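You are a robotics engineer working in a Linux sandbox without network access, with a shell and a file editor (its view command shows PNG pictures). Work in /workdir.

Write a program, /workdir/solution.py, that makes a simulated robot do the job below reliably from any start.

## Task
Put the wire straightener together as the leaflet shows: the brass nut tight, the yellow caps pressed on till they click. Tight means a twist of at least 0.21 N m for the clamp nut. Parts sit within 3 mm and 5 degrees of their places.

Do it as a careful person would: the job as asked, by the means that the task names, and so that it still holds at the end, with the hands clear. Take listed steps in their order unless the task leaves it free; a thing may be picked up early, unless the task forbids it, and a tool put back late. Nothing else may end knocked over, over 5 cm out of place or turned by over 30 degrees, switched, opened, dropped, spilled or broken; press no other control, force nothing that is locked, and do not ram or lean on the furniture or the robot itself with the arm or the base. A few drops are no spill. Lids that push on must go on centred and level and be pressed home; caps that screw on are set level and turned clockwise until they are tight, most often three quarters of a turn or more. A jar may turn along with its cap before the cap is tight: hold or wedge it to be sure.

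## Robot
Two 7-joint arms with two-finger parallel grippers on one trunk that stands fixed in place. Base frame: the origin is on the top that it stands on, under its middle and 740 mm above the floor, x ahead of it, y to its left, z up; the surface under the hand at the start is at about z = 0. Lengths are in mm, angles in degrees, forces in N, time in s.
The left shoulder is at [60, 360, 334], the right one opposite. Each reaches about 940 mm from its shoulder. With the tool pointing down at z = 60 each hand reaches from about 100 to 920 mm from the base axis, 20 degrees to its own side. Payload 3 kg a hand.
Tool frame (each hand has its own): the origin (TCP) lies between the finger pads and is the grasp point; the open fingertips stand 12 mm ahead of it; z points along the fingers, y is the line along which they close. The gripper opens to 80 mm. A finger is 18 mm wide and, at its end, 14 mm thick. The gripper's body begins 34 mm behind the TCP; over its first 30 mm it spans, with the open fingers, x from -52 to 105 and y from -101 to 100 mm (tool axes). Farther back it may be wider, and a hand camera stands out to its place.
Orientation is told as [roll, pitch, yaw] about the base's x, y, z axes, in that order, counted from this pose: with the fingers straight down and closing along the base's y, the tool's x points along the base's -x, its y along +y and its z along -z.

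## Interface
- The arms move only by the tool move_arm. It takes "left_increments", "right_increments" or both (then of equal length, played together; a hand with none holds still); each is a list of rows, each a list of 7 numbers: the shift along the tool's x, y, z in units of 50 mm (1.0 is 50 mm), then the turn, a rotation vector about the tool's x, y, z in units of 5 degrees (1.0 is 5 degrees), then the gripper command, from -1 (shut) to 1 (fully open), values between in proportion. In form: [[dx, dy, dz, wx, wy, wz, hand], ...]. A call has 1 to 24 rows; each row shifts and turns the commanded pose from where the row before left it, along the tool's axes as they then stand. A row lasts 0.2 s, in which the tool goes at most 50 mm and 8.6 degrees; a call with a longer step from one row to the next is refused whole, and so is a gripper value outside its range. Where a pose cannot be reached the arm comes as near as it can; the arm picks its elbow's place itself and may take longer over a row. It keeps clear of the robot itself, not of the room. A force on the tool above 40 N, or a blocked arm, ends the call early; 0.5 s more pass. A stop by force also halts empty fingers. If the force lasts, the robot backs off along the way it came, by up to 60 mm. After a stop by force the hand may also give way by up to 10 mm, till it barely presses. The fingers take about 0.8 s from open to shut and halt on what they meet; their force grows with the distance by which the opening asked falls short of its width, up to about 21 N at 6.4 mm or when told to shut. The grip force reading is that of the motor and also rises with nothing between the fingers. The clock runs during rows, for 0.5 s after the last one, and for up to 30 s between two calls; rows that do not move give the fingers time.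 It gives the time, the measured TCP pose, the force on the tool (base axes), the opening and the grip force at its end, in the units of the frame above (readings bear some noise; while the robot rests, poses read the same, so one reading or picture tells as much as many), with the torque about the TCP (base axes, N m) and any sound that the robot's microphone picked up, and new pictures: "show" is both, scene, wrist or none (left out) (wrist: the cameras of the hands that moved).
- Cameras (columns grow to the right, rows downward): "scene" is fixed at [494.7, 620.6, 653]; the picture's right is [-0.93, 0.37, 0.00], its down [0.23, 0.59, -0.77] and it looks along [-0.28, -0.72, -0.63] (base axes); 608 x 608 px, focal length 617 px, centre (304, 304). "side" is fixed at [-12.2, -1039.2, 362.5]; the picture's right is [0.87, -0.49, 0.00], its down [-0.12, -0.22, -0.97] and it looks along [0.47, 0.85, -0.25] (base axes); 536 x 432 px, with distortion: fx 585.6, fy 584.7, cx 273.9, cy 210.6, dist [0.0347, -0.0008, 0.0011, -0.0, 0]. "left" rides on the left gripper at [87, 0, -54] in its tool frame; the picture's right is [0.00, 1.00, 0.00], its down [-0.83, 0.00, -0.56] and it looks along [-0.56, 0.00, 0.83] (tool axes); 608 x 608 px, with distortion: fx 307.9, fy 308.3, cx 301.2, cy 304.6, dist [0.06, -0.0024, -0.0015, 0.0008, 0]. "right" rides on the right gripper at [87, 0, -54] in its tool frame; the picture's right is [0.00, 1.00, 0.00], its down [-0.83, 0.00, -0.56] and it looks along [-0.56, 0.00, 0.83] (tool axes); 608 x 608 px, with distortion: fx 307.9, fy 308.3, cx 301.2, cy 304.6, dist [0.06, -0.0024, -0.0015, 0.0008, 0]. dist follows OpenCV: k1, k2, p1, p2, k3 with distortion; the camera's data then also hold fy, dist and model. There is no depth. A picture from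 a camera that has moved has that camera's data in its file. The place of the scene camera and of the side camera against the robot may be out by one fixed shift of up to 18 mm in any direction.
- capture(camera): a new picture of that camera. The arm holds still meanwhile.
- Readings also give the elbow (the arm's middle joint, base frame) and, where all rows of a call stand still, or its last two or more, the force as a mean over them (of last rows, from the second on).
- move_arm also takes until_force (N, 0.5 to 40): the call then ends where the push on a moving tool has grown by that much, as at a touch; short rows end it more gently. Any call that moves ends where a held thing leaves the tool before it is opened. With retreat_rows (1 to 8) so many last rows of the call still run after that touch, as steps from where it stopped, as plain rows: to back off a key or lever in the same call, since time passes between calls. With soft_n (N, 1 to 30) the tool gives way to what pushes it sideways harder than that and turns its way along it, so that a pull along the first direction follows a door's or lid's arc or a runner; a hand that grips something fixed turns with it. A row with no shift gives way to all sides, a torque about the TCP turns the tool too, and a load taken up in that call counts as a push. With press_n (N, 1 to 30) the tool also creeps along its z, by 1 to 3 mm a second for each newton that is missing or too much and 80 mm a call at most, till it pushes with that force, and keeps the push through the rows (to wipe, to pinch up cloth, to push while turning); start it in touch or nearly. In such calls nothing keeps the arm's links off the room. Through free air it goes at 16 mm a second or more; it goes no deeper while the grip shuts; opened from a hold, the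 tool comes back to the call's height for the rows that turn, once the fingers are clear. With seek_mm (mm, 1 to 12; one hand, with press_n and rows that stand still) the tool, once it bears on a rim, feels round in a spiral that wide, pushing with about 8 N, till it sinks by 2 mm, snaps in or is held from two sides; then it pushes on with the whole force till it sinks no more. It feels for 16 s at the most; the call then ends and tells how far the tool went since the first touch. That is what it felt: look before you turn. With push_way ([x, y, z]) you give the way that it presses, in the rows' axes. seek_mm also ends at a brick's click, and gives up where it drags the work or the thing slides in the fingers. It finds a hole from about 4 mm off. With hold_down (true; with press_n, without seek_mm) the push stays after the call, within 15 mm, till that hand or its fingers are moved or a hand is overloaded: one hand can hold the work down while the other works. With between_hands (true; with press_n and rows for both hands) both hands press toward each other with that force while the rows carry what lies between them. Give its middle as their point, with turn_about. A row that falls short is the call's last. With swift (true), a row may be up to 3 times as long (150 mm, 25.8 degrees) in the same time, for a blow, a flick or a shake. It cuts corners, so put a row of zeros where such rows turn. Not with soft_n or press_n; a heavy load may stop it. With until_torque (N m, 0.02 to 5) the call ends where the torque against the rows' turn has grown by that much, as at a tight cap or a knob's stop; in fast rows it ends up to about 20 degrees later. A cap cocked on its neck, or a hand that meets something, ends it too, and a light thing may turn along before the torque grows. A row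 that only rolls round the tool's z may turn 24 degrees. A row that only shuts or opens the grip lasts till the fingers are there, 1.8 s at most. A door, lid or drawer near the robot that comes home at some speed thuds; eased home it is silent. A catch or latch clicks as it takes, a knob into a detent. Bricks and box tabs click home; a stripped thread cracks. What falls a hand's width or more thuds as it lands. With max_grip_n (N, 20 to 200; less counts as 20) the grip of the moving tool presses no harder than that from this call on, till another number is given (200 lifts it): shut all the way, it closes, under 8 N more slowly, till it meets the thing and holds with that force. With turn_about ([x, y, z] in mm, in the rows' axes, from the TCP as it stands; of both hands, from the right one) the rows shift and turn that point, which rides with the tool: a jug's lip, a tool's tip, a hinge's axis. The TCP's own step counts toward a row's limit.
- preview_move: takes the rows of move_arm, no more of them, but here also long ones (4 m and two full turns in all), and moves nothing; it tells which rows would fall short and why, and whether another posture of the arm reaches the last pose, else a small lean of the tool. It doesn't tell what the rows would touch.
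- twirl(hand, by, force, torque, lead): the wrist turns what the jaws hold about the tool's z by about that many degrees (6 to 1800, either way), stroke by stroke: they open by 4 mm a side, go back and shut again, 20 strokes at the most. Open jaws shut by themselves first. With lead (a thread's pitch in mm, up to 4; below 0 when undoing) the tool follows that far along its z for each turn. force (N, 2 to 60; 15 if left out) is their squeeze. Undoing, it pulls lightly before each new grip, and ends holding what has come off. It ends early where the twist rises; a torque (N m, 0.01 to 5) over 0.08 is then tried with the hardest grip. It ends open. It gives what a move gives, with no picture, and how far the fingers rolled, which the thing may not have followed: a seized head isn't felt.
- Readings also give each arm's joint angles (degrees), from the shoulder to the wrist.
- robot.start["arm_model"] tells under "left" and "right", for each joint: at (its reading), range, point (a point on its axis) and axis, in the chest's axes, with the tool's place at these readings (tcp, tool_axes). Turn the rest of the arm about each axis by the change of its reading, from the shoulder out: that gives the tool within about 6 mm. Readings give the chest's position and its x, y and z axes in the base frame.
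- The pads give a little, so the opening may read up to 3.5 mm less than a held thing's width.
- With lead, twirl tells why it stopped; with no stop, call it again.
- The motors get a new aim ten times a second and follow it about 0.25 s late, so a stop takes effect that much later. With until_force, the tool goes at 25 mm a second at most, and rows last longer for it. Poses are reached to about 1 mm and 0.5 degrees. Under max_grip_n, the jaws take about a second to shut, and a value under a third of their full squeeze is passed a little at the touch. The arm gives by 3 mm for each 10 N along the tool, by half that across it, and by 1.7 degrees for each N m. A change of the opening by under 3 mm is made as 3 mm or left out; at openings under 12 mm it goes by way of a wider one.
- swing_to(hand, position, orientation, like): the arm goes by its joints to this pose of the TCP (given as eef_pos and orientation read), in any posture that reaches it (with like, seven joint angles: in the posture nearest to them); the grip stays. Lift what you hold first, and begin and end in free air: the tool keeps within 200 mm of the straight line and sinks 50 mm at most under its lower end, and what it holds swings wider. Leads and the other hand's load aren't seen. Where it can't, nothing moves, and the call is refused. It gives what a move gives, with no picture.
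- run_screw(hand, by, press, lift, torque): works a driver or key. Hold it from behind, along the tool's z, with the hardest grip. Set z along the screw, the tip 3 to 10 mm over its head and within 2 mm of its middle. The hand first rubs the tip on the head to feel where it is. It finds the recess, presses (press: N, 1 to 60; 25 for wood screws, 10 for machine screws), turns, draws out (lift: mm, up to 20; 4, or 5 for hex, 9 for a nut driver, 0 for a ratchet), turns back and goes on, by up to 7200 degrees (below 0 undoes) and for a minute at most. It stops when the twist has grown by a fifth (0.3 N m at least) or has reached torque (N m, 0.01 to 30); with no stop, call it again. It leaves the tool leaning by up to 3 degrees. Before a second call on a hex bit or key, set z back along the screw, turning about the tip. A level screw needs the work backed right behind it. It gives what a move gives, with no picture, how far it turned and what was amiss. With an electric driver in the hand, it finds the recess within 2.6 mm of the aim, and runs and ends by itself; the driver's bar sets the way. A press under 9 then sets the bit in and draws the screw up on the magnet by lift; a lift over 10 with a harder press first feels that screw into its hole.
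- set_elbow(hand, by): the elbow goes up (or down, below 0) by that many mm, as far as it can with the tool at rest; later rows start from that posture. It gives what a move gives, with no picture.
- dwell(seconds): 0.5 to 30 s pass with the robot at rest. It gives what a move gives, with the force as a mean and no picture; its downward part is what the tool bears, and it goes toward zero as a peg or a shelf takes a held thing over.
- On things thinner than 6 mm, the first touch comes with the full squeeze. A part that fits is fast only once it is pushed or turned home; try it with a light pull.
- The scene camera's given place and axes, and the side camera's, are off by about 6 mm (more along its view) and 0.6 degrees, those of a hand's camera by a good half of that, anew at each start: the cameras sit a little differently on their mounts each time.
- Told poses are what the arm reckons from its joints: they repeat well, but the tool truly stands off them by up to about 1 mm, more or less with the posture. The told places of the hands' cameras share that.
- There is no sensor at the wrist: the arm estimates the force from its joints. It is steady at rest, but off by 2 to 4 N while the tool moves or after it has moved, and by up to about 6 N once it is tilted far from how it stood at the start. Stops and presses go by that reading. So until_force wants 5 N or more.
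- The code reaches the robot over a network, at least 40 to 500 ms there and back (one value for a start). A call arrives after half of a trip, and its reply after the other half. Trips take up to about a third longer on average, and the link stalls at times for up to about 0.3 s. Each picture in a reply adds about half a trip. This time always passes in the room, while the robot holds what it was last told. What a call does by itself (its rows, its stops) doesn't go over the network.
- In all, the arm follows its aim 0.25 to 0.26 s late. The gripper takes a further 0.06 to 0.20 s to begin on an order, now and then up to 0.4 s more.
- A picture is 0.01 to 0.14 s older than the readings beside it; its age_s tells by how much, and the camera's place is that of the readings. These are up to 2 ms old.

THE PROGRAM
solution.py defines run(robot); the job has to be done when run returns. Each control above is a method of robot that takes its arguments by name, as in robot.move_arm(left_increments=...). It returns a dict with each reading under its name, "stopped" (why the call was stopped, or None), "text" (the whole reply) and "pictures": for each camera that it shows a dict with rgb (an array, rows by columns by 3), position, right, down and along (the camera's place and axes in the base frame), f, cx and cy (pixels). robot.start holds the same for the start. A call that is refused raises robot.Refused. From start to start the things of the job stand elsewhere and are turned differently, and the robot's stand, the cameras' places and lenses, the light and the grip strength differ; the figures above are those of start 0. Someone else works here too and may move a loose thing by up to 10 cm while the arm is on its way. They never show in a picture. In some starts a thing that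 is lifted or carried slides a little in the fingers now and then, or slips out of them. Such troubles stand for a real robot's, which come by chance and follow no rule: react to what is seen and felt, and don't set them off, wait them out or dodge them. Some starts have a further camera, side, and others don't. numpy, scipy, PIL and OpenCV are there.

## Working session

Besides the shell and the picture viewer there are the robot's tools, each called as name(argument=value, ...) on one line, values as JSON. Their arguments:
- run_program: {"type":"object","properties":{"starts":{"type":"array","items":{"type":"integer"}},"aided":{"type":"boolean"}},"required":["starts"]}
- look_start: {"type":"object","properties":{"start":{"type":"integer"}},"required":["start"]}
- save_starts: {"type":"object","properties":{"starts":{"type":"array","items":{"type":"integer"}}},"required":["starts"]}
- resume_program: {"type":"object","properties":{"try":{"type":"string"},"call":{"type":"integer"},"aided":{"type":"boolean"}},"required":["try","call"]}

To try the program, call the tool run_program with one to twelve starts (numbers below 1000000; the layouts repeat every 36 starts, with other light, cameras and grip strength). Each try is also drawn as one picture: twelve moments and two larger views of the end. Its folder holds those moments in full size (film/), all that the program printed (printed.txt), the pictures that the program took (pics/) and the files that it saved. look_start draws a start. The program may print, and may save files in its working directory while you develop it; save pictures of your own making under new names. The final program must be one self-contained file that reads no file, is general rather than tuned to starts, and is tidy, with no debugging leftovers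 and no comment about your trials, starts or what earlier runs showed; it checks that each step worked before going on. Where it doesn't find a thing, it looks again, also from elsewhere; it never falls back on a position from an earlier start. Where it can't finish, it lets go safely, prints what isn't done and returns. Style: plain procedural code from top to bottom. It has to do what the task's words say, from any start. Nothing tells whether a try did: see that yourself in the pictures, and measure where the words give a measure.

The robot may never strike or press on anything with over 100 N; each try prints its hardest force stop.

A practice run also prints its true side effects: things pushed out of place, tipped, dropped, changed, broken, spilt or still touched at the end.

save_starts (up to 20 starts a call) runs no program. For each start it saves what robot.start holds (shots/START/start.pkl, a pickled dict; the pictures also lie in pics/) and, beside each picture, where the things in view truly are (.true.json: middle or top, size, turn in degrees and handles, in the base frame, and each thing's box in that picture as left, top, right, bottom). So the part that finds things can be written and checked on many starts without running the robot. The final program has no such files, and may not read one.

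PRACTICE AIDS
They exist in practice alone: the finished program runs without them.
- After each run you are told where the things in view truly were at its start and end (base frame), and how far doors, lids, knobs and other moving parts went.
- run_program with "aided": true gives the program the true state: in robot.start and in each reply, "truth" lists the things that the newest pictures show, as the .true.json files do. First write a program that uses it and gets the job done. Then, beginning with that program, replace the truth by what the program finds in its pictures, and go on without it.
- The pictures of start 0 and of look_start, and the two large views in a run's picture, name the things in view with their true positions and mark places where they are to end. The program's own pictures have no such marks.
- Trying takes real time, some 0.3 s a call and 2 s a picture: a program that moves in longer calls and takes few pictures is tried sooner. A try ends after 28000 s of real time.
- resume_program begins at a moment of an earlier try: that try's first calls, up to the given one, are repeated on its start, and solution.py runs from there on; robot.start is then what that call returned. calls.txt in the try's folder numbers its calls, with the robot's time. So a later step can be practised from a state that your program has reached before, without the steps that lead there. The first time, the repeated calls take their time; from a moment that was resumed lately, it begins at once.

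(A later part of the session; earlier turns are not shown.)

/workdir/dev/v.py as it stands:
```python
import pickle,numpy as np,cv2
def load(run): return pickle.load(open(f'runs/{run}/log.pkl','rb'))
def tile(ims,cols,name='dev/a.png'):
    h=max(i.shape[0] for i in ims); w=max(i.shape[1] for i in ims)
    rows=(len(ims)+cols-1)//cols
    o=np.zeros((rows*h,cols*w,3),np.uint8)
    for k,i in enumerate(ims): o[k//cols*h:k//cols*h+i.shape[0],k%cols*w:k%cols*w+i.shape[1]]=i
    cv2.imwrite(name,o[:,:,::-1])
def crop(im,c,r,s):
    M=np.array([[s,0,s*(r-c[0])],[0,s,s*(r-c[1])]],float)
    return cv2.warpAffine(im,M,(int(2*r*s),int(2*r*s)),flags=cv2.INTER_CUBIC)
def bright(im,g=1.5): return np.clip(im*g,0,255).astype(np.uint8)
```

```bash
cd /workdir && cat src/10_head.py src/90_run.py && cat dev/x9.py
```

```text
"""Assembles the wire straightener in the leaflet's order.

Slide, clamp nut, three rollers on the plate, two on the slide, five caps, two wire guides.
Lengths are in mm and angles in degrees; a pose is a 4 x 4 matrix in the base frame.
"""
from types import SimpleNamespace

import cv2
import numpy as np
from scipy.ndimage import map_coordinates
from scipy.optimize import least_squares
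from scipy.spatial.distance import cdist
from scipy.spatial.transform import Rotation

HANDS = ("left", "right")
OTHER = {"left": "right", "right": "left"}
SIDE = {"left": 1.0, "right": -1.0}

# The plate's frame lies on the table under its middle, y along it, x toward the slide's pins.
PLATE_TOP = 16.0
PLATE_STUDS = [(-31.5, y) for y in (-64.0, 0.0, 64.0)]
SLIDE_STUDS = [(4.5, y) for y in (-32.0, 32.0)]
PINS = [(37.5, y) for y in (-42.0, 0.0, 42.0)]
SOCKETS = [(-13.5, y) for y in (-118.0, 118.0)]
BOLTS = [(x, y) for x in (-48.5, 48.5) for y in (-135.4, 135.4)]

# A part's frame lies in the middle of its underside.
HEIGHT = {"slide": 37.0, "nut": 36.0, "roller": 16.0, "cap": 15.0, "guide": 34.0}
COUNT = {"slide": 1, "nut": 1, "roller": 5, "cap": 5, "guide": 2}
ROUND = ("nut", "roller", "cap")

# How a part can lie: its turn about its own axis, and how far its top has then tipped toward +x.
UPRIGHT, UPTURNED = (0, 0), (0, 180)
FALLEN = {"slide": [], "nut": [(0, 78), UPTURNED], "roller": [(0, 90)], "cap": [(0, 90), UPTURNED],
          "guide": [(0, 90), (90, 90), UPTURNED]}

# The leaflet's steps: each part's seat in the plate's frame as x, y, z and yaw.
STEPS = ([("slide", (21.5, 0.0, PLATE_TOP, 0.0)), ("nut", (37.5, 0.0, 28.0, 0.0))]
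         + [("roller", (x, y, 28.0, 0.0)) for x, y in PLATE_STUDS + SLIDE_STUDS]
         + [("cap", (x, y, 44.0, 0.0)) for x, y in PLATE_STUDS + SLIDE_STUDS]
         + [("guide", (x, y, PLATE_TOP, 90.0)) for x, y in SOCKETS])

LEAFLET_HALF_WIDTH, LEAFLET_DEPTH, LEAFLET_HEIGHT, LEAFLET_RUN = 210.0, 193.0, 265.0, 135.0

S = SimpleNamespace()


# ---------------------------------------------------------------- poses

def frame(x=0.0, y=0.0, z=0.0, yaw=0.0, pitch=0.0, roll=0.0):
    pose = np.eye(4)
    pose[:3, :3] = Rotation.from_euler("xyz", [roll, pitch, yaw], degrees=True).as_matrix()
    pose[:3, 3] = x, y, z
    return pose


DOWN = frame(pitch=180)


def nudge(step):
    """The pose made of a shift and a rotation vector."""
    pose = np.eye(4)
    pose[:3, :3] = Rotation.from_rotvec(step[3:], degrees=True).as_matrix()
    pose[:3, 3] = step[:3]
    return pose


def step_between(a, b):
    """Shift and rotation vector that lead from a to b, in the axes of a."""
    d = np.linalg.inv(a) @ b
    return np.r_[d[:3, 3], Rotation.from_matrix(d[:3, :3]).as_rotvec(degrees=True)]


def apply(pose, points):
    return points @ pose[:3, :3].T + pose[:3, 3]


def raised(pose, by):
    return frame(z=by) @ pose


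def yaw_of(pose):
    return np.degrees(np.arctan2(-pose[0, 1], pose[1, 1]))


def wrap(angle, period=360.0):
    return (angle + period / 2) % period - period / 2


def apart(a, b):
    return np.linalg.norm(a[:2, 3] - b[:2, 3])


def ring(x, y, z, radius, n=32):
    a = np.linspace(0, 2 * np.pi, n, endpoint=False)
    return np.c_[x + radius * np.cos(a), y + radius * np.sin(a), np.full(n, z)]


def grid(*axes):
    return np.stack(np.meshgrid(*axes, indexing="ij"), -1).reshape(-1, len(axes)).astype(float)


def lathed(*rings, at=(0, 0)):
    return np.vstack([ring(*at, z, radius, 48) for z, radius in rings])


# ---------------------------------------------------------------- parts

SOLID = {"slide": grid([-29, 29], [-56, 56], [0, 12]), "nut": lathed((0, 11.25), (20, 15.6), (36, 15.6)),
         "roller": lathed((0, 20), (16, 20)), "cap": lathed((0, 11), (15, 11)),
         "guide": grid([-8, 8], [-14, 14], [0, 34])}


def new_part(kind, pose, lie=UPRIGHT):
    """A part whose pose is a level frame under its middle."""
    return SimpleNamespace(kind=kind, pose=pose, lie=lie, score=0.0)


def is_fallen(part):
    return part.lie in FALLEN[part.kind]


def is_stray(part):
    """Whether a part lies askew, as it does on or against something else."""
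    return part.lie != UPRIGHT and not is_fallen(part)


def own_frame(part):
    """The part's own frame as seen from its pose."""
    turn = frame(pitch=part.lie[1]) @ frame(yaw=part.lie[0])
    corners = apply(turn, SOLID[part.kind])
    low, high = corners.min(0), corners.max(0)
    return frame(*-(low + high)[:2] / 2, -low[2]) @ turn


def solid_of(part):
    return apply(own_frame(part), SOLID[part.kind])


def on_its_side(lie):
    return lie not in (UPRIGHT, UPTURNED)


def turns_of(part):
    """The turns about the vertical after which a part looks the same."""
    if part.kind == "slide":
        return (0,)
    if on_its_side(part.lie):
        return (0, 180) if is_stray(part) or part.kind == "roller" else (0,)
    return range(0, 360, 15) if part.kind in ROUND else (0, 180)


def turned_toward(part, pose, target):
    """Of the poses in which a part looks as it does in this one, that which is turned most like the target."""
    return pose @ frame(yaw=min(turns_of(part), key=lambda t: abs(wrap(yaw_of(pose) + t - yaw_of(target)))))


def alike(a, b):
    """Whether two parts are of one kind and lie in the same way."""
    turn = wrap(yaw_of(turned_toward(a, a.pose, b.pose)) - yaw_of(b.pose))
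    return a.kind == b.kind and a.lie == b.lie and abs(turn) < 45



# ---------------------------------------------------------------- the job

def all_found():
    return not any(map(missing, COUNT))


def look_round(hand, place, least=0):
    """Takes stock round a place: from so many sides nearby, or from higher up till no part is missing."""
    views = []
    for wrist, tilt in ((-45, 0), (45, 0), (-135, 0), (-135, 30), (-45, 30), (45, 30)):
        for eye in (hand, OTHER[hand]):
            wanted = len(views) < least if least else not all_found()
            view = wanted and look_at(eye, place, 150 if least else 250, wrist, tilt)
            if view:
                hand = eye
                take_stock(view)
                views.append(view)
                break
    print('    looked round', len(views), {k: missing(k) for k in COUNT if missing(k)}) #D
    return views


def note_stray(views):
    """Measures a missing part that these pictures show askew or on the plate, from all sides."""
    table = (40, -640, -6), (680, 640, 80)
    for kind in filter(missing, COUNT):
        suspect = find_roller(views, *table, 0.5) if kind == "roller" else find_stray(views, kind, *table, 6, 0.8)
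        if suspect: print('    suspect', kind, suspect.pose[:3, 3].round()) #D
        nearby = suspect and look_round(views[-1].hand, suspect.pose, 6)
        if not nearby or not missing(kind):
            continue
        middle = suspect.pose[:3, 3]
        if kind == "roller":
            part = find_roller(nearby, middle - 50, middle + 50, 0.9)
        else:
            part = find_stray(nearby, kind, middle - 90, middle + 90, 2.5, 0.3 * len(nearby))
        if part:
            S.loose.append(studs_up(nearby, part) if kind == "slide" else part)
            print('    stray', kind, part.pose[:3, 3].round(), round(yaw_of(part.pose)), np.round(part.lie)) #D


def find_again(hand):
    """Looks for what has been moved or has fallen, and at each such part from two sides."""
    known, view = list(S.loose), look(hand)
    take_stock(view)
    views = [view] + look_round(hand, view.tool)
    for part in [p for p in S.loose if all(p is not k for k in known)]:
        views += look_round(hand, part.pose, 2)
        print('    found', part.kind, part.lie, part.pose[:3, 3].round(), round(yaw_of(part.pose)), round(part.score, 2)) #D
    note_stray(views)
    S.refuted = []


def search(kind):
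    """Looks all over the table and the plate for a part of this kind."""
    views = []
    for hand in HANDS:
        views += sweep(hand, SWEEP + WIDER_SWEEP, lambda: not missing(kind))
    if missing(kind):
        note_stray(views + look_round(HANDS[0], S.plate))


def empty_hand(part):
    """Frees the hand after a mishap; what is still in it is put on a free place or, failing that, set down below."""
    hand = part.hand
    play(hand, np.zeros((4, 6)))
    part.width = max(width(hand), 10)
    if not set_aside(part):
        if holding(part):
            _mark('trouble') #D
            move(hand, raised(tool_pose(hand), 12 - tool_pose(hand)[2, 3]), 4, until_force=6)
        else:
            print(f"A {part.kind} slipped out of the fingers.")
        print('  LOST', part.kind, tool_pose(hand)[:3, 3].round(), width(hand)) #D
        let_go(part)
        set_jaws(hand, 60)
        _mark('lost%d' % sum('LOST' in l for l in _TXT)) #D


def carry_out(plan, seat):
    """Brings the plan's part to its seat or to a free place; tells whether it is fitted."""
    part = plan.part
    if take(plan):
        if not plan.seat:
            put_down(part, plan.put)
        elif bring_to_seat(part, seat, plan.put):
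            return make_fast(part, seat)
    if not S.held:
        return False
    empty_hand(part)
    if not plan.seat or apart(tool_pose(plan.hand), S.plate @ seat) > 25:
        return False
    if landed(plan.hand, part.kind, seat):
        return True
    # A guide that stands cocked in its socket hardly shows in a picture, so the fingers feel for it.
    S.whim = 0.0
    rescue = part.kind == "guide" and relay_for([new_part("guide", raised(S.plate @ seat, 5), (0, 25))])
    if rescue: print('  feel', rescue.hand, round(yaw_of(rescue.take.line[0]) - yaw_of(S.plate)), rescue.take.line[0][:3, 3].round(), round(rescue.take.opening)) #D
    return bool(rescue) and carry_out(rescue, seat)


def install(kind, seat):
    """Fits a part of this kind on its seat, moving or turning it first where that is needed; tells whether it did."""
    S.shunned, S.wariness = [], 2.0
    for attempt in range(14):
        S.whim = min(15.0 * attempt, 60.0)
        if not any(part.kind == kind for part in S.loose):
            search(kind)
        if not any(part.kind == kind for part in S.loose):
            _mark('notfound') #D
            return False
        plan = make_plan(kind, seat)
        if plan is None:
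            print('  no plan') #D
            _mark('noplan') #D
            if S.wariness <= -2:
                return False
            S.shunned, S.wariness = [], -2.0
            continue
        hand, part = plan.hand, plan.part #D
        print('  plan', part.kind, 'stray' if is_stray(part) else part.lie, hand, round(plan.cost), part.pose[:3, 3].round(), 'lean', round(np.degrees(np.arccos(min(1, -plan.grip.pose[2, 2])))), 'w', round(plan.grip.width), round(plan.take.opening), 'z', round(plan.take.line[0][2, 3]), '' if plan.seat else plan.put.line[0][:2, 3].round()) #D
        if carry_out(plan, seat):
            S.fitted.append(new_part(kind, S.plate @ seat))
            return True
        S.loose = [part for part in S.loose if not is_stray(part)]
        if not all_found():
            find_again(plan.hand)
    return False


def begin(robot):
    """Sets up what is known of the robot, of the things on the table and of the attempts that failed."""
    S.robot, S.reading = robot, robot.start
    S.model = {h: {k: np.array(v) for k, v in robot.start["arm_model"][h].items()} for h in HANDS}
    S.chest = np.array(robot.start["chest position"], float)
    S.opening = {h: 80.0 for h in HANDS}
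    S.mount = {h: told_mount(h) for h in HANDS}
    S.tint = {}
    S.plate = S.leaflet = None
    S.loose, S.held, S.fitted = [], [], []
    S.clicked = False
    S.random = np.random.default_rng(0)
    S.whim = 0.0        # weight of chance in the choice of a grip, so that a new attempt differs from the last
    S.wariness = 2.0    # room to be kept from the trunk
    S.shunned = []      # postures that a hand failed to reach
    S.refuted = []      # parts that a close look didn't bear out


def assemble():
    """Goes through the leaflet's steps; returns what is amiss, if anything."""
    while len(S.fitted) < len(STEPS):
        kind, seat = STEPS[len(S.fitted)]
        _mark('step%d' % len(S.fitted)) #D
        if not install(kind, frame(*seat)):
            return f"the {kind} could not be fitted"
    return None


def run(robot):
    begin(robot)
    try:
        trouble = survey() or assemble()
    except robot.Refused as refusal:
        trouble = f"a call was refused ({refusal})"
        for part in S.held:
            empty_hand(part)
    for hand in HANDS:
        park(hand)
    left_over = ", ".join(kind for kind, _ in STEPS[len(S.fitted):])
    print(f"Not done: {trouble}. Still to fit: {left_over}." if trouble else "The wire straightener is assembled.")
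_lower=lower_onto
_R=[]; _DONE=[]
STEPS=STEPS[:7]
def tighten(part, seat):
    note_reply(S.robot.twirl(hand=part.hand, by=1800, force=15, torque=0.35, lead=PITCH)); S.opening[part.hand]=width(part.hand)
_sits=sits_right
def sits_right(hand, kind, seat): return kind=='nut' or _sits(hand,kind,seat)
def lower_onto(part, seat):
    if not _R: _R.append(np.random.default_rng(int(abs(S.plate[0,3]*1000))))
    r=_R[0]; hand=part.hand; n=len(S.fitted); k=_DONE.count(n); _DONE.append(n)
    if not (k==0 and n in (3,6)): return _lower(part, seat)
    tool=tool_pose(hand); off=r.uniform(-35,35,2)
    move(hand,frame(*off,8)@tool@frame(pitch=r.uniform(-30,30)),12)
    print('  DROP',part.kind,tool_pose(hand)[:3,3].round(),off.round())
    set_jaws(hand,min(80,part.width+6)); move(hand,raised(tool_pose(hand),25)); set_jaws(hand,0)
    return False
```

```bash
cd /workdir && cat src/70_handle.py
```

```text
# ---------------------------------------------------------------- taking and putting down

def refute(part):
    """Gives up a belief about a part, so that the next search doesn't come to the same one."""
    S.refuted.append(part)
    forget(part)


def relocate(view, part):
    """Measures a loose part anew; tells whether it still lies about where and how it did."""
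    before = new_part(part.kind, part.pose, part.lie)
    take_stock(view)
    if not alike(before, part) or all(p is not part for p in S.loose):
        return False
    view.screens = obstacles(part)
    shape = shape_of(view, before, before.pose)
    starts = before.pose, turned_toward(part, part.pose, before.pose)
    part.pose, share = starts[1], 1.0
    if len(find_edges(view, shape, before.pose, 1)[0]) >= 15:
        doubt = [3, 3, 0.4, 0, 0, 3 * (len(turns_of(part)) <= 2)]
        part.pose, share = max((fit(view, shape, start, doubt, [12, 7, 4, 2]) for start in starts), key=lambda f: f[1])
        print('    relocate', part.kind, part.lie, round(share, 2), step_between(before.pose, part.pose).round(1)[[0, 1, 2, 5]]) #D
    if share < (0.35 if part.lie != UPRIGHT else 0.25 if part.kind == "roller" else 0.45):
        refute(part)
        return False
    return True


def load_of(part):
    """A held part as balls in the tool frame."""
    solid = solid_of(part)
    spans = [np.linspace(a + 6, b - 6, 2 + int((b - a) / 20)) for a, b in zip(solid.min(0), solid.max(0))]
    balls = grid(*spans, [7])
    return np.c_[apply(np.linalg.inv(part.grip), balls[:, :3]), balls[:, 3]]


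def holding(part):
    return abs(width(part.hand) - part.width) < 4


def reach_for(plan):
    """Brings the open fingers round the plan's part by eye; tells whether they got there."""
    hand, part, way = plan.hand, plan.part, plan.take
    for back in (28, 0):
        if not is_stray(part) and not relocate(look(hand), part):
            print('    not as thought', part.kind, part.lie) #D
            return False
        line = np.array([part.pose @ frame(yaw=way.turn) @ plan.grip.pose @ frame(z=-h) for h in (back, 0, 14, 28)])
        if hand_room(line, way.opening, obstacles(part)) < -1:
            print('    no room') #D
            return False
        stopped = move(hand, line[0], 15, until_force=12)
        if stopped or np.linalg.norm(step_between(tool_pose(hand), line[0])[:3]) > 3.5:
            print('    fell short', step_between(tool_pose(hand), line[0]).round(1)) #D
            S.shunned.append((hand, way.q))
            S.wariness += 0 if stopped else 3
            if stopped and part.lie != UPRIGHT:
                refute(part)
            return False
    return True


def take(plan):
    """Picks the plan's part up, but lets go of one that is stuck; tells whether it is in the hand."""
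    hand, part, way = plan.hand, plan.part, plan.take
    park(OTHER[hand])
    set_jaws(hand, way.opening)
    if not travel(hand, way.q):
        return False
    hover = tool_pose(hand)
    if reach_for(plan):
        set_jaws(hand, 0)
        print('    grip', width(hand), S.reading[hand + '_grip_force']) #D
        part.hand, part.grip, part.width = hand, frame(yaw=way.turn) @ plan.grip.pose, width(hand)
        forget(part)
        least, most = (plan.grip.width - 5, plan.grip.width + 2) if plan.seat else (6, plan.grip.width + 8)
        if least < part.width < (way.opening - 2 if is_stray(part) else most):
            S.held = [part]
        else:
            set_jaws(hand, way.opening)
    if S.held and is_stray(part) and move(hand, hover, 5, until_force=15) and holding(part):
        let_go(part)
    move(hand, hover)
    return bool(S.held) and holding(part)


def in_hand(view, part):
    """Measures how a held part sits in the fingers: sunk between them or, failing that, also shifted or tipped."""
    loose = [2, 0.7, 1, 0.1, 1.5, 1.0 * (part.kind == "slide")]
    sliding = loose if part.kind == "slide" else [0, 0.7, 1.5, 0, 0, 0]
    trials = [(sunk, 0, sliding, 0) for sunk in (0, 3, 6, 9)]
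    trials += [(sunk, tipped, loose, 0.2) for tipped in (0, 7, -7, 16, -16, 26, -26) for sunk in (0, 4)]
    best, pose = 0.35, view.tool @ np.linalg.inv(part.grip)
    for sunk, tipped, doubt, handicap in trials:
        start = view.tool @ frame(z=sunk, pitch=tipped) @ np.linalg.inv(part.grip)
        fitted, share = fit(view, shape_of(view, part, start), start, doubt, [8, 5, 3, 2], part.grip)
        if share - handicap > best + 0.05:
            best, pose = share - handicap, fitted
        if best > 0.7:
            break
    print('    in hand', round(best, 2), step_between(np.eye(4), np.linalg.inv(view.tool) @ pose @ part.grip).round(1), width(view.hand)) #D
    part.grip = np.linalg.inv(pose) @ view.tool


def let_go(part):
    """Opens the jaws a little and backs the hand out of reach of everything."""
    hand = part.hand
    set_jaws(hand, min(80, part.width + 7))
    S.held = []
    tool = tool_pose(hand)
    move(hand, tool @ frame(z=min(-30, (tool[2, 3] - CARRY_HEIGHT - 12) / -tool[2, 2])))


def put_down(part, way):
    """Sets a held part down on the table; tells whether it got there."""
    hand = part.hand
    if not travel(hand, way.q):
        return False
    if not is_stray(part):
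        in_hand(look(hand), part)
    goal = way.line[0]
    low = apply(goal @ np.linalg.inv(part.grip), solid_of(part))[:, 2].min()
    if not move(hand, raised(goal, 8 - low), 15, until_force=12):
        move(hand, raised(goal, -12 - low), 2.5, until_force=6)
    if not holding(part):
        return False
    print('    put', (tool_pose(hand)[2, 3] - goal[2, 3]).round(1), low.round(1)) #D
    let_go(part)
    return True


def set_aside(part):
    """Gets rid of a held part on a free place; tells whether that worked."""
    for _ in range(3):
        way = holding(part) and way_to_spot(part.hand, part, new_grip(part.grip, part.width, (0,)))
        if way and put_down(part, way):
            return True
    return False


# ---------------------------------------------------------------- fitting parts

# How far above its seat a part first meets the plate's fittings, and how far above it comes to rest.
ENTRY = {"slide": 25.0, "nut": 12.0, "roller": 25.0, "cap": 9.0, "guide": 12.0}
REST = {"slide": 0.0, "nut": 8.0, "roller": 0.0, "cap": 1.8, "guide": 0.0}
PITCH = 1.25


def plate_in(view):
    """The plate's pose as this picture shows it, with the parts that are on it."""
    into_plate = np.linalg.inv(S.plate)
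    shape = SHAPES["plate"] + [(apply(into_plate @ part.pose, corners), colour, least)
                               for part in S.fitted for corners, colour, least in shape_of(view, part, part.pose)]
    return fit(view, shape, S.plate, [1.5, 1.5, 1, 0.15, 0.15, 0.3], [6, 3, 2])[0]


def height_over(hand, goal):
    return tool_pose(hand)[2, 3] - goal[2, 3]


def lower_onto(part, seat):
    """Lines the held part up with its seat by eye and lowers it; tells whether it went on."""
    hand, kind = part.hand, part.kind
    for first in (True, False):
        view = look(hand)
        if first:
            in_hand(view, part)
        cover(view, view.hidden, apply(view.tool @ np.linalg.inv(part.grip), solid_of(part)), 4)
        goal = plate_in(view) @ seat @ part.grip
        if move(hand, raised(goal, ENTRY[kind] + 5), 12, until_force=15) or not holding(part):
            return False
    move(hand, raised(goal, REST[kind] + 2), 4, until_force=12)
    press(hand, 8, 6)
    print('    rest', step_between(goal, tool_pose(hand)).round(1)[:3], S.reading[hand + '_wrist_force']) #D
    if holding(part) and height_over(hand, goal) > REST[kind] + 2:
        press(hand, 10, seek_mm=4)
        print('    seek', step_between(goal, tool_pose(hand)).round(1)[:3], S.reading[hand + '_wrist_force']) #D
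    return holding(part) and height_over(hand, goal) < REST[kind] + 2


def height_seen(hand, kind, seat, guess):
    """How far above its seat a picture shows a part, if it clearly does, and the seat's pose in that picture."""
    view = look(hand)
    seat = plate_in(view) @ seat
    view.screens = obstacles()
    shape = shape_of(view, new_part(kind, seat), seat)
    pose, share = fit(view, shape, raised(seat, guess), [0.3, 0.3, 4, 0, 0, 0], [10, 6, 4, 2])
    print('    seen', kind, round(share, 2), step_between(seat, pose).round(1)[:3]) #D
    return (step_between(seat, pose)[2] if share > 0.4 else None), seat


def push_home(hand, kind, seat, force):
    """Presses on a part's top with the fingertips; tells how far above its seat it then stands."""
    top = frame(-17, 0, 12) if kind == "slide" else frame(z=HEIGHT[kind])
    touch = frame(*(seat @ top)[:3, 3], yaw_of(tool_pose(hand))) @ frame(z=12) @ DOWN
    move(hand, raised(touch, 25))
    set_jaws(hand, 16 if kind == "roller" else 0)
    move(hand, raised(touch, 5), 5, until_force=12)
    press(hand, 8, 6)
    if height_over(hand, touch) > -4:
        press(hand, min(force, 30))
        if force > 30:
            play(hand, [[0, 0, 0.02, 0, 0, 0]] * 6)
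    height = height_over(hand, touch)
    print('    pushed', kind, force, round(height, 1), S.reading[hand + '_wrist_force']) #D
    move(hand, raised(touch, 25))
    set_jaws(hand, 45)
    return height


def turn_wrist(hand, by, stride):
    """Rolls the tool clockwise about its own axis."""
    n = max(1, int(np.ceil(abs(by) / stride)))
    play(hand, [[0, 0, 0, 0, 0, by / n / ROW_UNITS[5]]] * n)


def straddle(hand, over):
    """Turns the wrist back and centres the open fingers round the nut, from above if they have strayed."""
    strayed = apart(tool_pose(hand), over) > 4
    if strayed:
        move(hand, raised(tool_pose(hand), 22))
    set_jaws(hand, 40)
    turn_wrist(hand, wrap(yaw_of(tool_pose(hand)) - yaw_of(over) + 120) - 120, 12)
    if strayed:
        move(hand, raised(over, 22))
    move(hand, over, 5)


def pull_up(hand, over, height):
    """Turns the nut on past its seat with the hardest grip.

    The fingers slip at about 0.01 N m for each newton of grip, and at nearly twice that in a quick twist, which a
    weak grip needs. No torque stop is set, for the wrist swings back after one and would ease the nut again.
    """
    strokes = [(120, 8)] * int(3 * (height + 0.5) / PITCH + 2) + [(48, 24)] * 3
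    for by, stride in strokes:
        set_jaws(hand, 0)
        turn_wrist(hand, by, stride if S.reading[hand + "_grip_force"] < 33 else 8)
        print('    stroke', by, S.reading[hand + '_grip_force'], S.reading[hand + '_torque'][2], width(hand)) #D
        straddle(hand, over)


def tighten(part, seat):
    """Runs the nut down its thread and pulls it up, till it is seen to stand on the slide after that."""
    hand, yaw = part.hand, yaw_of(tool_pose(part.hand))
    height, over = REST["nut"], None
    for _ in range(8):
        low, stopped = height < 1.6, None
        if low:
            pull_up(hand, over, max(height, 0))
            height = 0
        else:
            by = min(1800, 360 * (height - 0.5) / PITCH)
            stopped = note_reply(S.robot.twirl(hand=hand, by=by, force=15, torque=0.35, lead=PITCH))
            S.opening[hand] = width(hand)
            height -= PITCH * abs(S.reading["fingers rolled"]) / 360
            print('    twirl', S.reading['fingers rolled'], S.reading['strokes']) #D
        seen, place = height_seen(hand, "nut", seat, height)
        height = height if seen is None else seen
        if low and height < 1:
            return
        over = frame(*raised(place, height + 31)[:3, 3], yaw) @ DOWN
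        straddle(hand, over)
        if stopped and "torque asked" in stopped and height > 1.6:
            note_reply(S.robot.twirl(hand=hand, by=-360, force=15, lead=-PITCH))


def bring_to_seat(part, seat, way):
    """Sets a held part on its seat; tells whether it got there."""
    hand, S.clicked = part.hand, False
    if not travel(hand, way.q):
        return False
    hover = tool_pose(hand)
    turned = turned_toward(part, seat, np.linalg.inv(S.plate) @ hover @ np.linalg.inv(part.grip))
    for _ in range(3):
        if lower_onto(part, turned):
            return True
        move(hand, hover, 10)
        if not holding(part):
            break
    return False


def sits_right(hand, kind, seat):
    """Tells whether a part is home, a cap only after its click; one that isn't seen to be is pressed on first."""
    forces, allowed = ((30, 40, 40, 15), 2.0) if kind == "cap" else ((15,), 1.2)
    for force in forces:
        height, place = height_seen(hand, kind, seat, 0)
        if height is not None and abs(height) < allowed and (S.clicked or kind != "cap"):
            break
        height = push_home(hand, kind, place, force)
        if height < -4:
            break
    return abs(height) < 2.3 and (S.clicked or kind != "cap")


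def make_fast(part, seat):
    """Screws or presses a part home as its kind needs and lets go of it; tells whether it then sits right."""
    if part.kind == "nut":
        tighten(part, seat)
    if part.kind == "cap":
        press(part.hand, 30)
        print('    pressed', S.reading[part.hand + '_wrist_force']) #D
    let_go(part)
    return sits_right(part.hand, part.kind, seat)


def landed(hand, kind, seat):
    """Whether a part that left the fingers over its seat is seen and felt to have dropped onto it."""
    height, place = height_seen(hand, kind, seat, REST[kind])
    seen = kind != "nut" and height is not None and abs(height - REST[kind]) < 3
    return seen and abs(push_home(hand, kind, place, 15) - REST[kind]) < 2 and sits_right(hand, kind, seat)
```

```bash
cd /workdir && head -120 runs/063_start82/dbg.txt | cut -c1-200
```

```text
  35    40    mount right [ 1.9 -0.6  7.7  0.2 -0.1 -0.1] rms 0.29
  66    79    mount left [ 0.7  2.7 -3.1 -0.3  0.1  0.1] rms 0.34
  73    88   plan slide (0, 0) right 28 [ 607. -349.    0.] lean 0 w 74 80 z 28 
  80    98     relocate slide (0, 0) 0.91 [ 1.4  1.1 -0.  -0.1]
  82   102     relocate slide (0, 0) 0.77 [ 0.3 -0.2  0.2 -0. ]
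  84   105     grip 74.0 35.3
  92   116     in hand 0.62 [ 0.5 -0.1 -0.2  0.  -0.1 -0.2] 74.0
  97   124     rest [0.  0.  0.2] [1.4, 1.2, 3.5]
 101   127     seen slide 0.8 [-0.3 -0.4 -0.1]
 101   127   plan nut (0, 0) right 71 [ 361. -394.    0.] lean 0 w 31 55 z 31 
 109   138     relocate nut (0, 0) 0.52 [-1.4 -0.3 -0.2  0. ]
 111   141     relocate nut (0, 0) 0.75 [0.6 0.3 0.2 0. ]
 113   145     grip 30.9 35.1
 124   162     in hand 0.35 [ 0.  0.  0. -0. -0.  0.] 30.9
 129   168     rest [  0.3   0.1 -10.4] [-0.4, -2.5, 6.8]
 130   172       ! stopped in row 8 (right hand): the force on the tool passed its limit at 40 N (the readings are from after the []
 130   172     seek [ 1.9  3.3 -8.9] [-0.5, 0.1, 0.9]
 131   204       ! the grip shut on nothing []
 133   206   plan roller (0, 0) left 24 [201. -69.   0.] lean 0 w 40 64 z 14 
 142   219     relocate roller (0, 0) 0.97 [-0.9  0.5  0.1  0. ]
 144   222     relocate roller (0, 0) 0.93 [0.1 0.4 0.1 0. ]
 146   226     grip 39.6 35.3
 151   232     in hand 0.93 [-0.   0.1 -0.2  0.  -0.  -0. ] 39.6
 156   239     rest [0.4 0.4 0. ] [-0.8, 0.6, 6.3]
 160   243     seen roller 0.91 [0.2 0.1 0.1]
 160   243   plan roller (0, 0) left 26 [419. 288.   0.] lean 0 w 40 64 z 14 
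 164   249     relocate roller (0, 0) 0.74 [-0.5 -0.1 -0.   0. ]
 166   252     relocate roller (0, 0) 0.89 [-0.2 -0.1  0.2  0. ]
 168   256     grip 39.5 34.9
 172   262   DROP roller [262. -20. 101.] [-29.  30.]
 177   269 A roller slipped out of the fingers.
 177   269   LOST roller [291. -51.  92.] 0.0
 181   273     seen roller 0.16 [-0.1 -0.  -3.7]
 212   311     looked round 6 {'roller': 1}
 212   311     rings 3.53 7
 212   311     suspect roller [268. -60.  16.]
 243   350     looked round 6 {'roller': 1}
 243   350     rings 3.44 6
 243   350     stray roller [268. -60.  16.] -25 [-41.  90.]
 243   350   plan roller stray left 329 [268. -60.  16.] lean 0 w 16 40 z 44 [200.   0.]
 251   368     grip 15.9 34.8
 258   381       ! stopped in row 6 (left hand): the force on the tool changed by as much as was asked; the commanded pose now li []
 258   381     put 0.1 -0.0
 289   418     looked round 6 {'roller': 1}
 289   418     rings 0.84 7
 289   418     suspect roller [193.  11.   0.]
 319   456     looked round 6 {}
 319   456   plan roller (0, 0) right 38 [246. 141.   0.] lean 0 w 40 64 z 14 
 327   470     relocate roller (0, 0) 1.0 [-0.1 -1.4  0.2  0. ]
 329   473     relocate roller (0, 0) 0.98 [-0.7  0.3 -0.2  0. ]
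 331   476     grip 39.3 34.9
 336   482     in hand 0.83 [-0.  -0.1 -0.3  0.  -0.   0. ] 39.3
 341   489     rest [0.1 0.4 0. ] [0.3, -1.5, 7.1]
 345   494     seen roller 0.84 [ 0.2  0.2 -0.1]
 345   494   plan roller (0, 0) right 24 [246. 238.   0.] lean 0 w 40 64 z 14 
 350   501     relocate roller (0, 0) 0.99 [-0.  -0.7  0.2  0. ]
 352   504     relocate roller (0, 0) 0.98 [ 0.3 -0.2 -0.3  0. ]
 354   508     grip 39.6 35.3
 359   513     in hand 0.86 [ 0.  -0.1 -0.3  0.   0.  -0. ] 39.6
 364   520     rest [-0.2 -0.4 -0.5] [0.1, -3.1, 7.4]
 367   523     seen roller 0.9 [0.3 0.1 0.2]
 367   523   plan roller (0, 0) right 82 [231. 307.   0.] lean 0 w 40 64 z 14 
 371   529     relocate roller (0, 0) 0.97 [ 0.5 -0.6  0.1  0. ]
 373   532     relocate roller (0, 0) 0.99 [0.6 0.1 0.4 0. ]
 375   535     grip 39.3 34.8
 376   537       ! stopped in row 4 (right hand): the held thing left the tool; the commanded pose is now the measured one []
 377   538 A roller slipped out of the fingers.
 377   538   LOST roller [230. 307.  92.] 0.0
 381   542     looked round 0 {}
 390   555     looked round 2 {}
 390   555     found roller (0, 0) [230. 308.   0.] 0 0.96
 390   555   plan roller (0, 0) right 97 [230. 308.   0.] lean 0 w 40 64 z 14 
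 399   569     relocate roller (0, 0) 1.0 [ 0.5 -0.1  0.2  0. ]
 401   572     relocate roller (0, 0) 1.0 [ 0.2 -0.1  0.6  0. ]
 403   577     grip 39.3 35.1
 411   587     in hand 0.72 [ 0.   0.   0.6 -0.  -0.  -0. ] 39.3
 415   591       ! stopped in row 5 (right hand): the force on the tool changed by as much as was asked; the commanded pose now l []
 416   593     rest [  0.5   0.9 -22.9] [-2.9, 1.1, 6.4]
 417   599       ! stopped in row 8 (right hand): it sank and bears again, or is held from two sides; the commanded pose is now t []
 417   599     seek [  2.    0.7 -19.3] [1.5, -0.8, 3.8]
 419   600     in hand 0.61 [  1.7  -0.1  -0.6  -0.1 -11.   -0. ] 39.3
 423   605       ! stopped in row 4 (right hand): the force on the tool changed by as much as was asked; the commanded pose now l []
 424   607     rest [  5.3   0.4 -23. ] [-0.2, 0.1, 5.3]
 425   616       ! stopped in row 8 (right hand): it sank and bears again, or is held from two sides; the commanded pose is now t []
 425   616     seek [  6.5  -0.1 -18.9] [0.3, -0.1, 1.5]
 427   618     in hand 0.7 [ 0.7  0.  -0.3 -0.  -9.5  0. ] 39.3
 431   622       ! stopped in row 3 (right hand): the force on the tool changed by as much as was asked; the commanded pose now l []
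 432   624     rest [  9.    0.1 -21.4] [-1.5, 0.2, 10.1]
 433   630     seek [ 18.   -2.1 -20.4] [0.4, -3.1, 10.1]
 440   638     in hand 0.72 [-0.  0. -0. -0.  0. -0.] 39.3
 442   644       ! stopped in row 5 (right hand): the force on the tool changed by as much as was asked; the commanded pose now l []
 442   644     put 1.5 0.0
 445   647     looked round 0 {}
 453   656     looked round 2 {}
 453   656     found roller (0, 0) [199. -79.   0.] 0 0.88
 453   656   plan roller (0, 0) left 57 [199. -79.   0.] lean 0 w 40 64 z 14 
 461   668     relocate roller (0, 0) 0.95 [0.7 0.1 0.1 0. ]
 463   671     relocate roller (0, 0) 0.94 [-0.3  0.2  0.   0. ]
 465   675     grip 39.3 35.0
 469   681       ! stopped (left hand): the held thing left the tool; the commanded pose is now the measured one []
 470   682 A roller slipped out of the fingers.
 470   682   LOST roller [261. -86.  93.] 0.0
 501   720     looked round 6 {'roller': 1}
 511   732     looked round 2 {}
 511   732     found roller (0, 0) [213. -86.   0.] 0 0.86
 511   732   plan roller (0, 0) left 59 [213. -86.   0.] lean 0 w 40 64 z 14 
 514   735     relocate roller (0, 0) 0.8 [0.5 0.5 0.1 0. ]
 516   738     relocate roller (0, 0) 0.85 [-0.8 -0.7  0.2  0. ]
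 518   742     grip 39.3 34.4
 526   753     in hand 0.96 [0.  0.2 0.2 0.  0.  0. ] 39.3
 530   758       ! stopped in row 5 (left hand): the force on the tool changed by as much as was asked; the commanded pose now li []
 531   759     rest [ -0.1   0.7 -22.4] [-1.7, 0.6, 7.8]
 532   764       ! stopped in row 8 (left hand): it sank and bears again, or is held from two sides; the commanded pose is now th []
 532   764     seek [ -1.3   0.1 -19.1] [-0.1, -2.6, 0.8]
 534   766     in hand 0.6 [-0.9 -0.  -0.4  0.  10.3 -0. ] 39.3
 538   770       ! stopped in row 6 (left hand): the force on the tool changed by as much as was asked; the commanded pose now li []
 539   772     rest [ -4.5  -0.3 -18.8] [-3.4, -2.7, 7.6]
 540   778       ! stopped in row 8 (left hand): it sank and bears again, or is held from two sides; the commanded pose is now th []
 540   778     seek [ -4.7  -0.4 -18.6] [0.5, -3.4, 0.5]
 542   779     in hand 0.35 [-0. -0.  0. -0. -0.  0.] 39.3
```

```bash
cd /workdir && cat dev/txt.py; python3 dev/txt.py 063_start82 128 2>&1 | cut -c1-600 | head -30; sed -n 120,140p runs/063_start82/calls.txt | cut -c1-260; ls runs/063_start82/pics | head -60
```

```text
import sys; sys.path.insert(0,'dev')
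from v import *
run=sys.argv[1]; want=list(map(int,sys.argv[2:])); n=0
for name,kw,r in load(run)[1:]:
    if name=='note' or isinstance(r,str): continue
    n+=1
    if n in want: print(n,name,{k:v for k,v in kw.items() if 'incr' not in k}); print(r['text'])
128 move_arm {'until_force': 12}
clock: 166.5
left_eef_pos: [311.7, 315.7, 617.7]
left_orientation: [0.1, 0.2, -30.0]
left_wrist_force: [-0.3, -0.6, -0.2]
left_torque: [0.17, 0.01, 0.2]
left_gripper_width: 80.0
left_grip_force: 0.1
left_joint angles: [10.1, -44.8, 0.0, 114.8, -0.2, 110.2, -19.9]
left_elbow: [-101.9, 389.0, 616.0]
right_eef_pos: [359.0, -50.8, 69.4]
right_orientation: [-0.1, -0.4, 75.1]
right_wrist_force: [1.2, -1.7, 1.8]
right_torque: [0.3, 0.17, 0.11]
right_gripper_width: 30.9
right_grip_force: 35.4
right_joint angles: [44.4, 13.6, 1.3, 150.2, -0.8, 15.8, -28.6]
right_elbow: [169.1, -250.0, 622.0]
right joints allow a turn about the tool's z of: [190.0, -230.0]
chest position: [0.0, -0.0, 334.1]
chest axes: [[1.0, 0.0, 0.0], [0.0, 1.0, 0.0], [0.0, 0.0, 1.0]]
120 156.8 s swing_to
121 158.6 s swing_to
122 160.2 s swing_to
123 161.9 s swing_to
124 162.0 s capture
125 164.3 s move_arm
126 164.4 s capture
127 165.4 s move_arm
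128 166.5 s move_arm
129 168.3 s move_arm
130 172.5 s move_arm
131 203.6 s twirl
132 205.0 s move_arm
133 206.1 s move_arm
134 209.2 s swing_to
135 210.6 s swing_to
136 212.0 s swing_to
137 213.5 s swing_to
138 214.8 s move_arm
139 216.3 s swing_to
140 217.8 s swing_to
000_left.json
000_left.png
000_right.json
000_right.png
000_scene.json
000_scene.png
000_side.json
000_side.png
008_left.json
008_left.png
014_right.json
014_right.png
021_right.json
021_right.png
025_right.json
025_right.png
030_right.json
030_right.png
033_right.json
033_right.png
038_right.json
038_right.png
041_right.json
041_right.png
046_right.json
046_right.png
050_right.json
050_right.png
059_left.json
059_left.png
063_left.json
063_left.png
067_left.json
067_left.png
071_left.json
071_left.png
076_left.json
076_left.png
079_left.json
079_left.png
084_left.json
084_left.png
088_left.json
088_left.png
097_right.json
097_right.png
099_right.json
099_right.png
1003_left.json
1003_left.png
1005_left.json
1005_left.png
1011_left.json
1011_left.png
1013_left.json
1013_left.png
1028_left.json
1028_left.png
1033_left.json
1033_left.png
```

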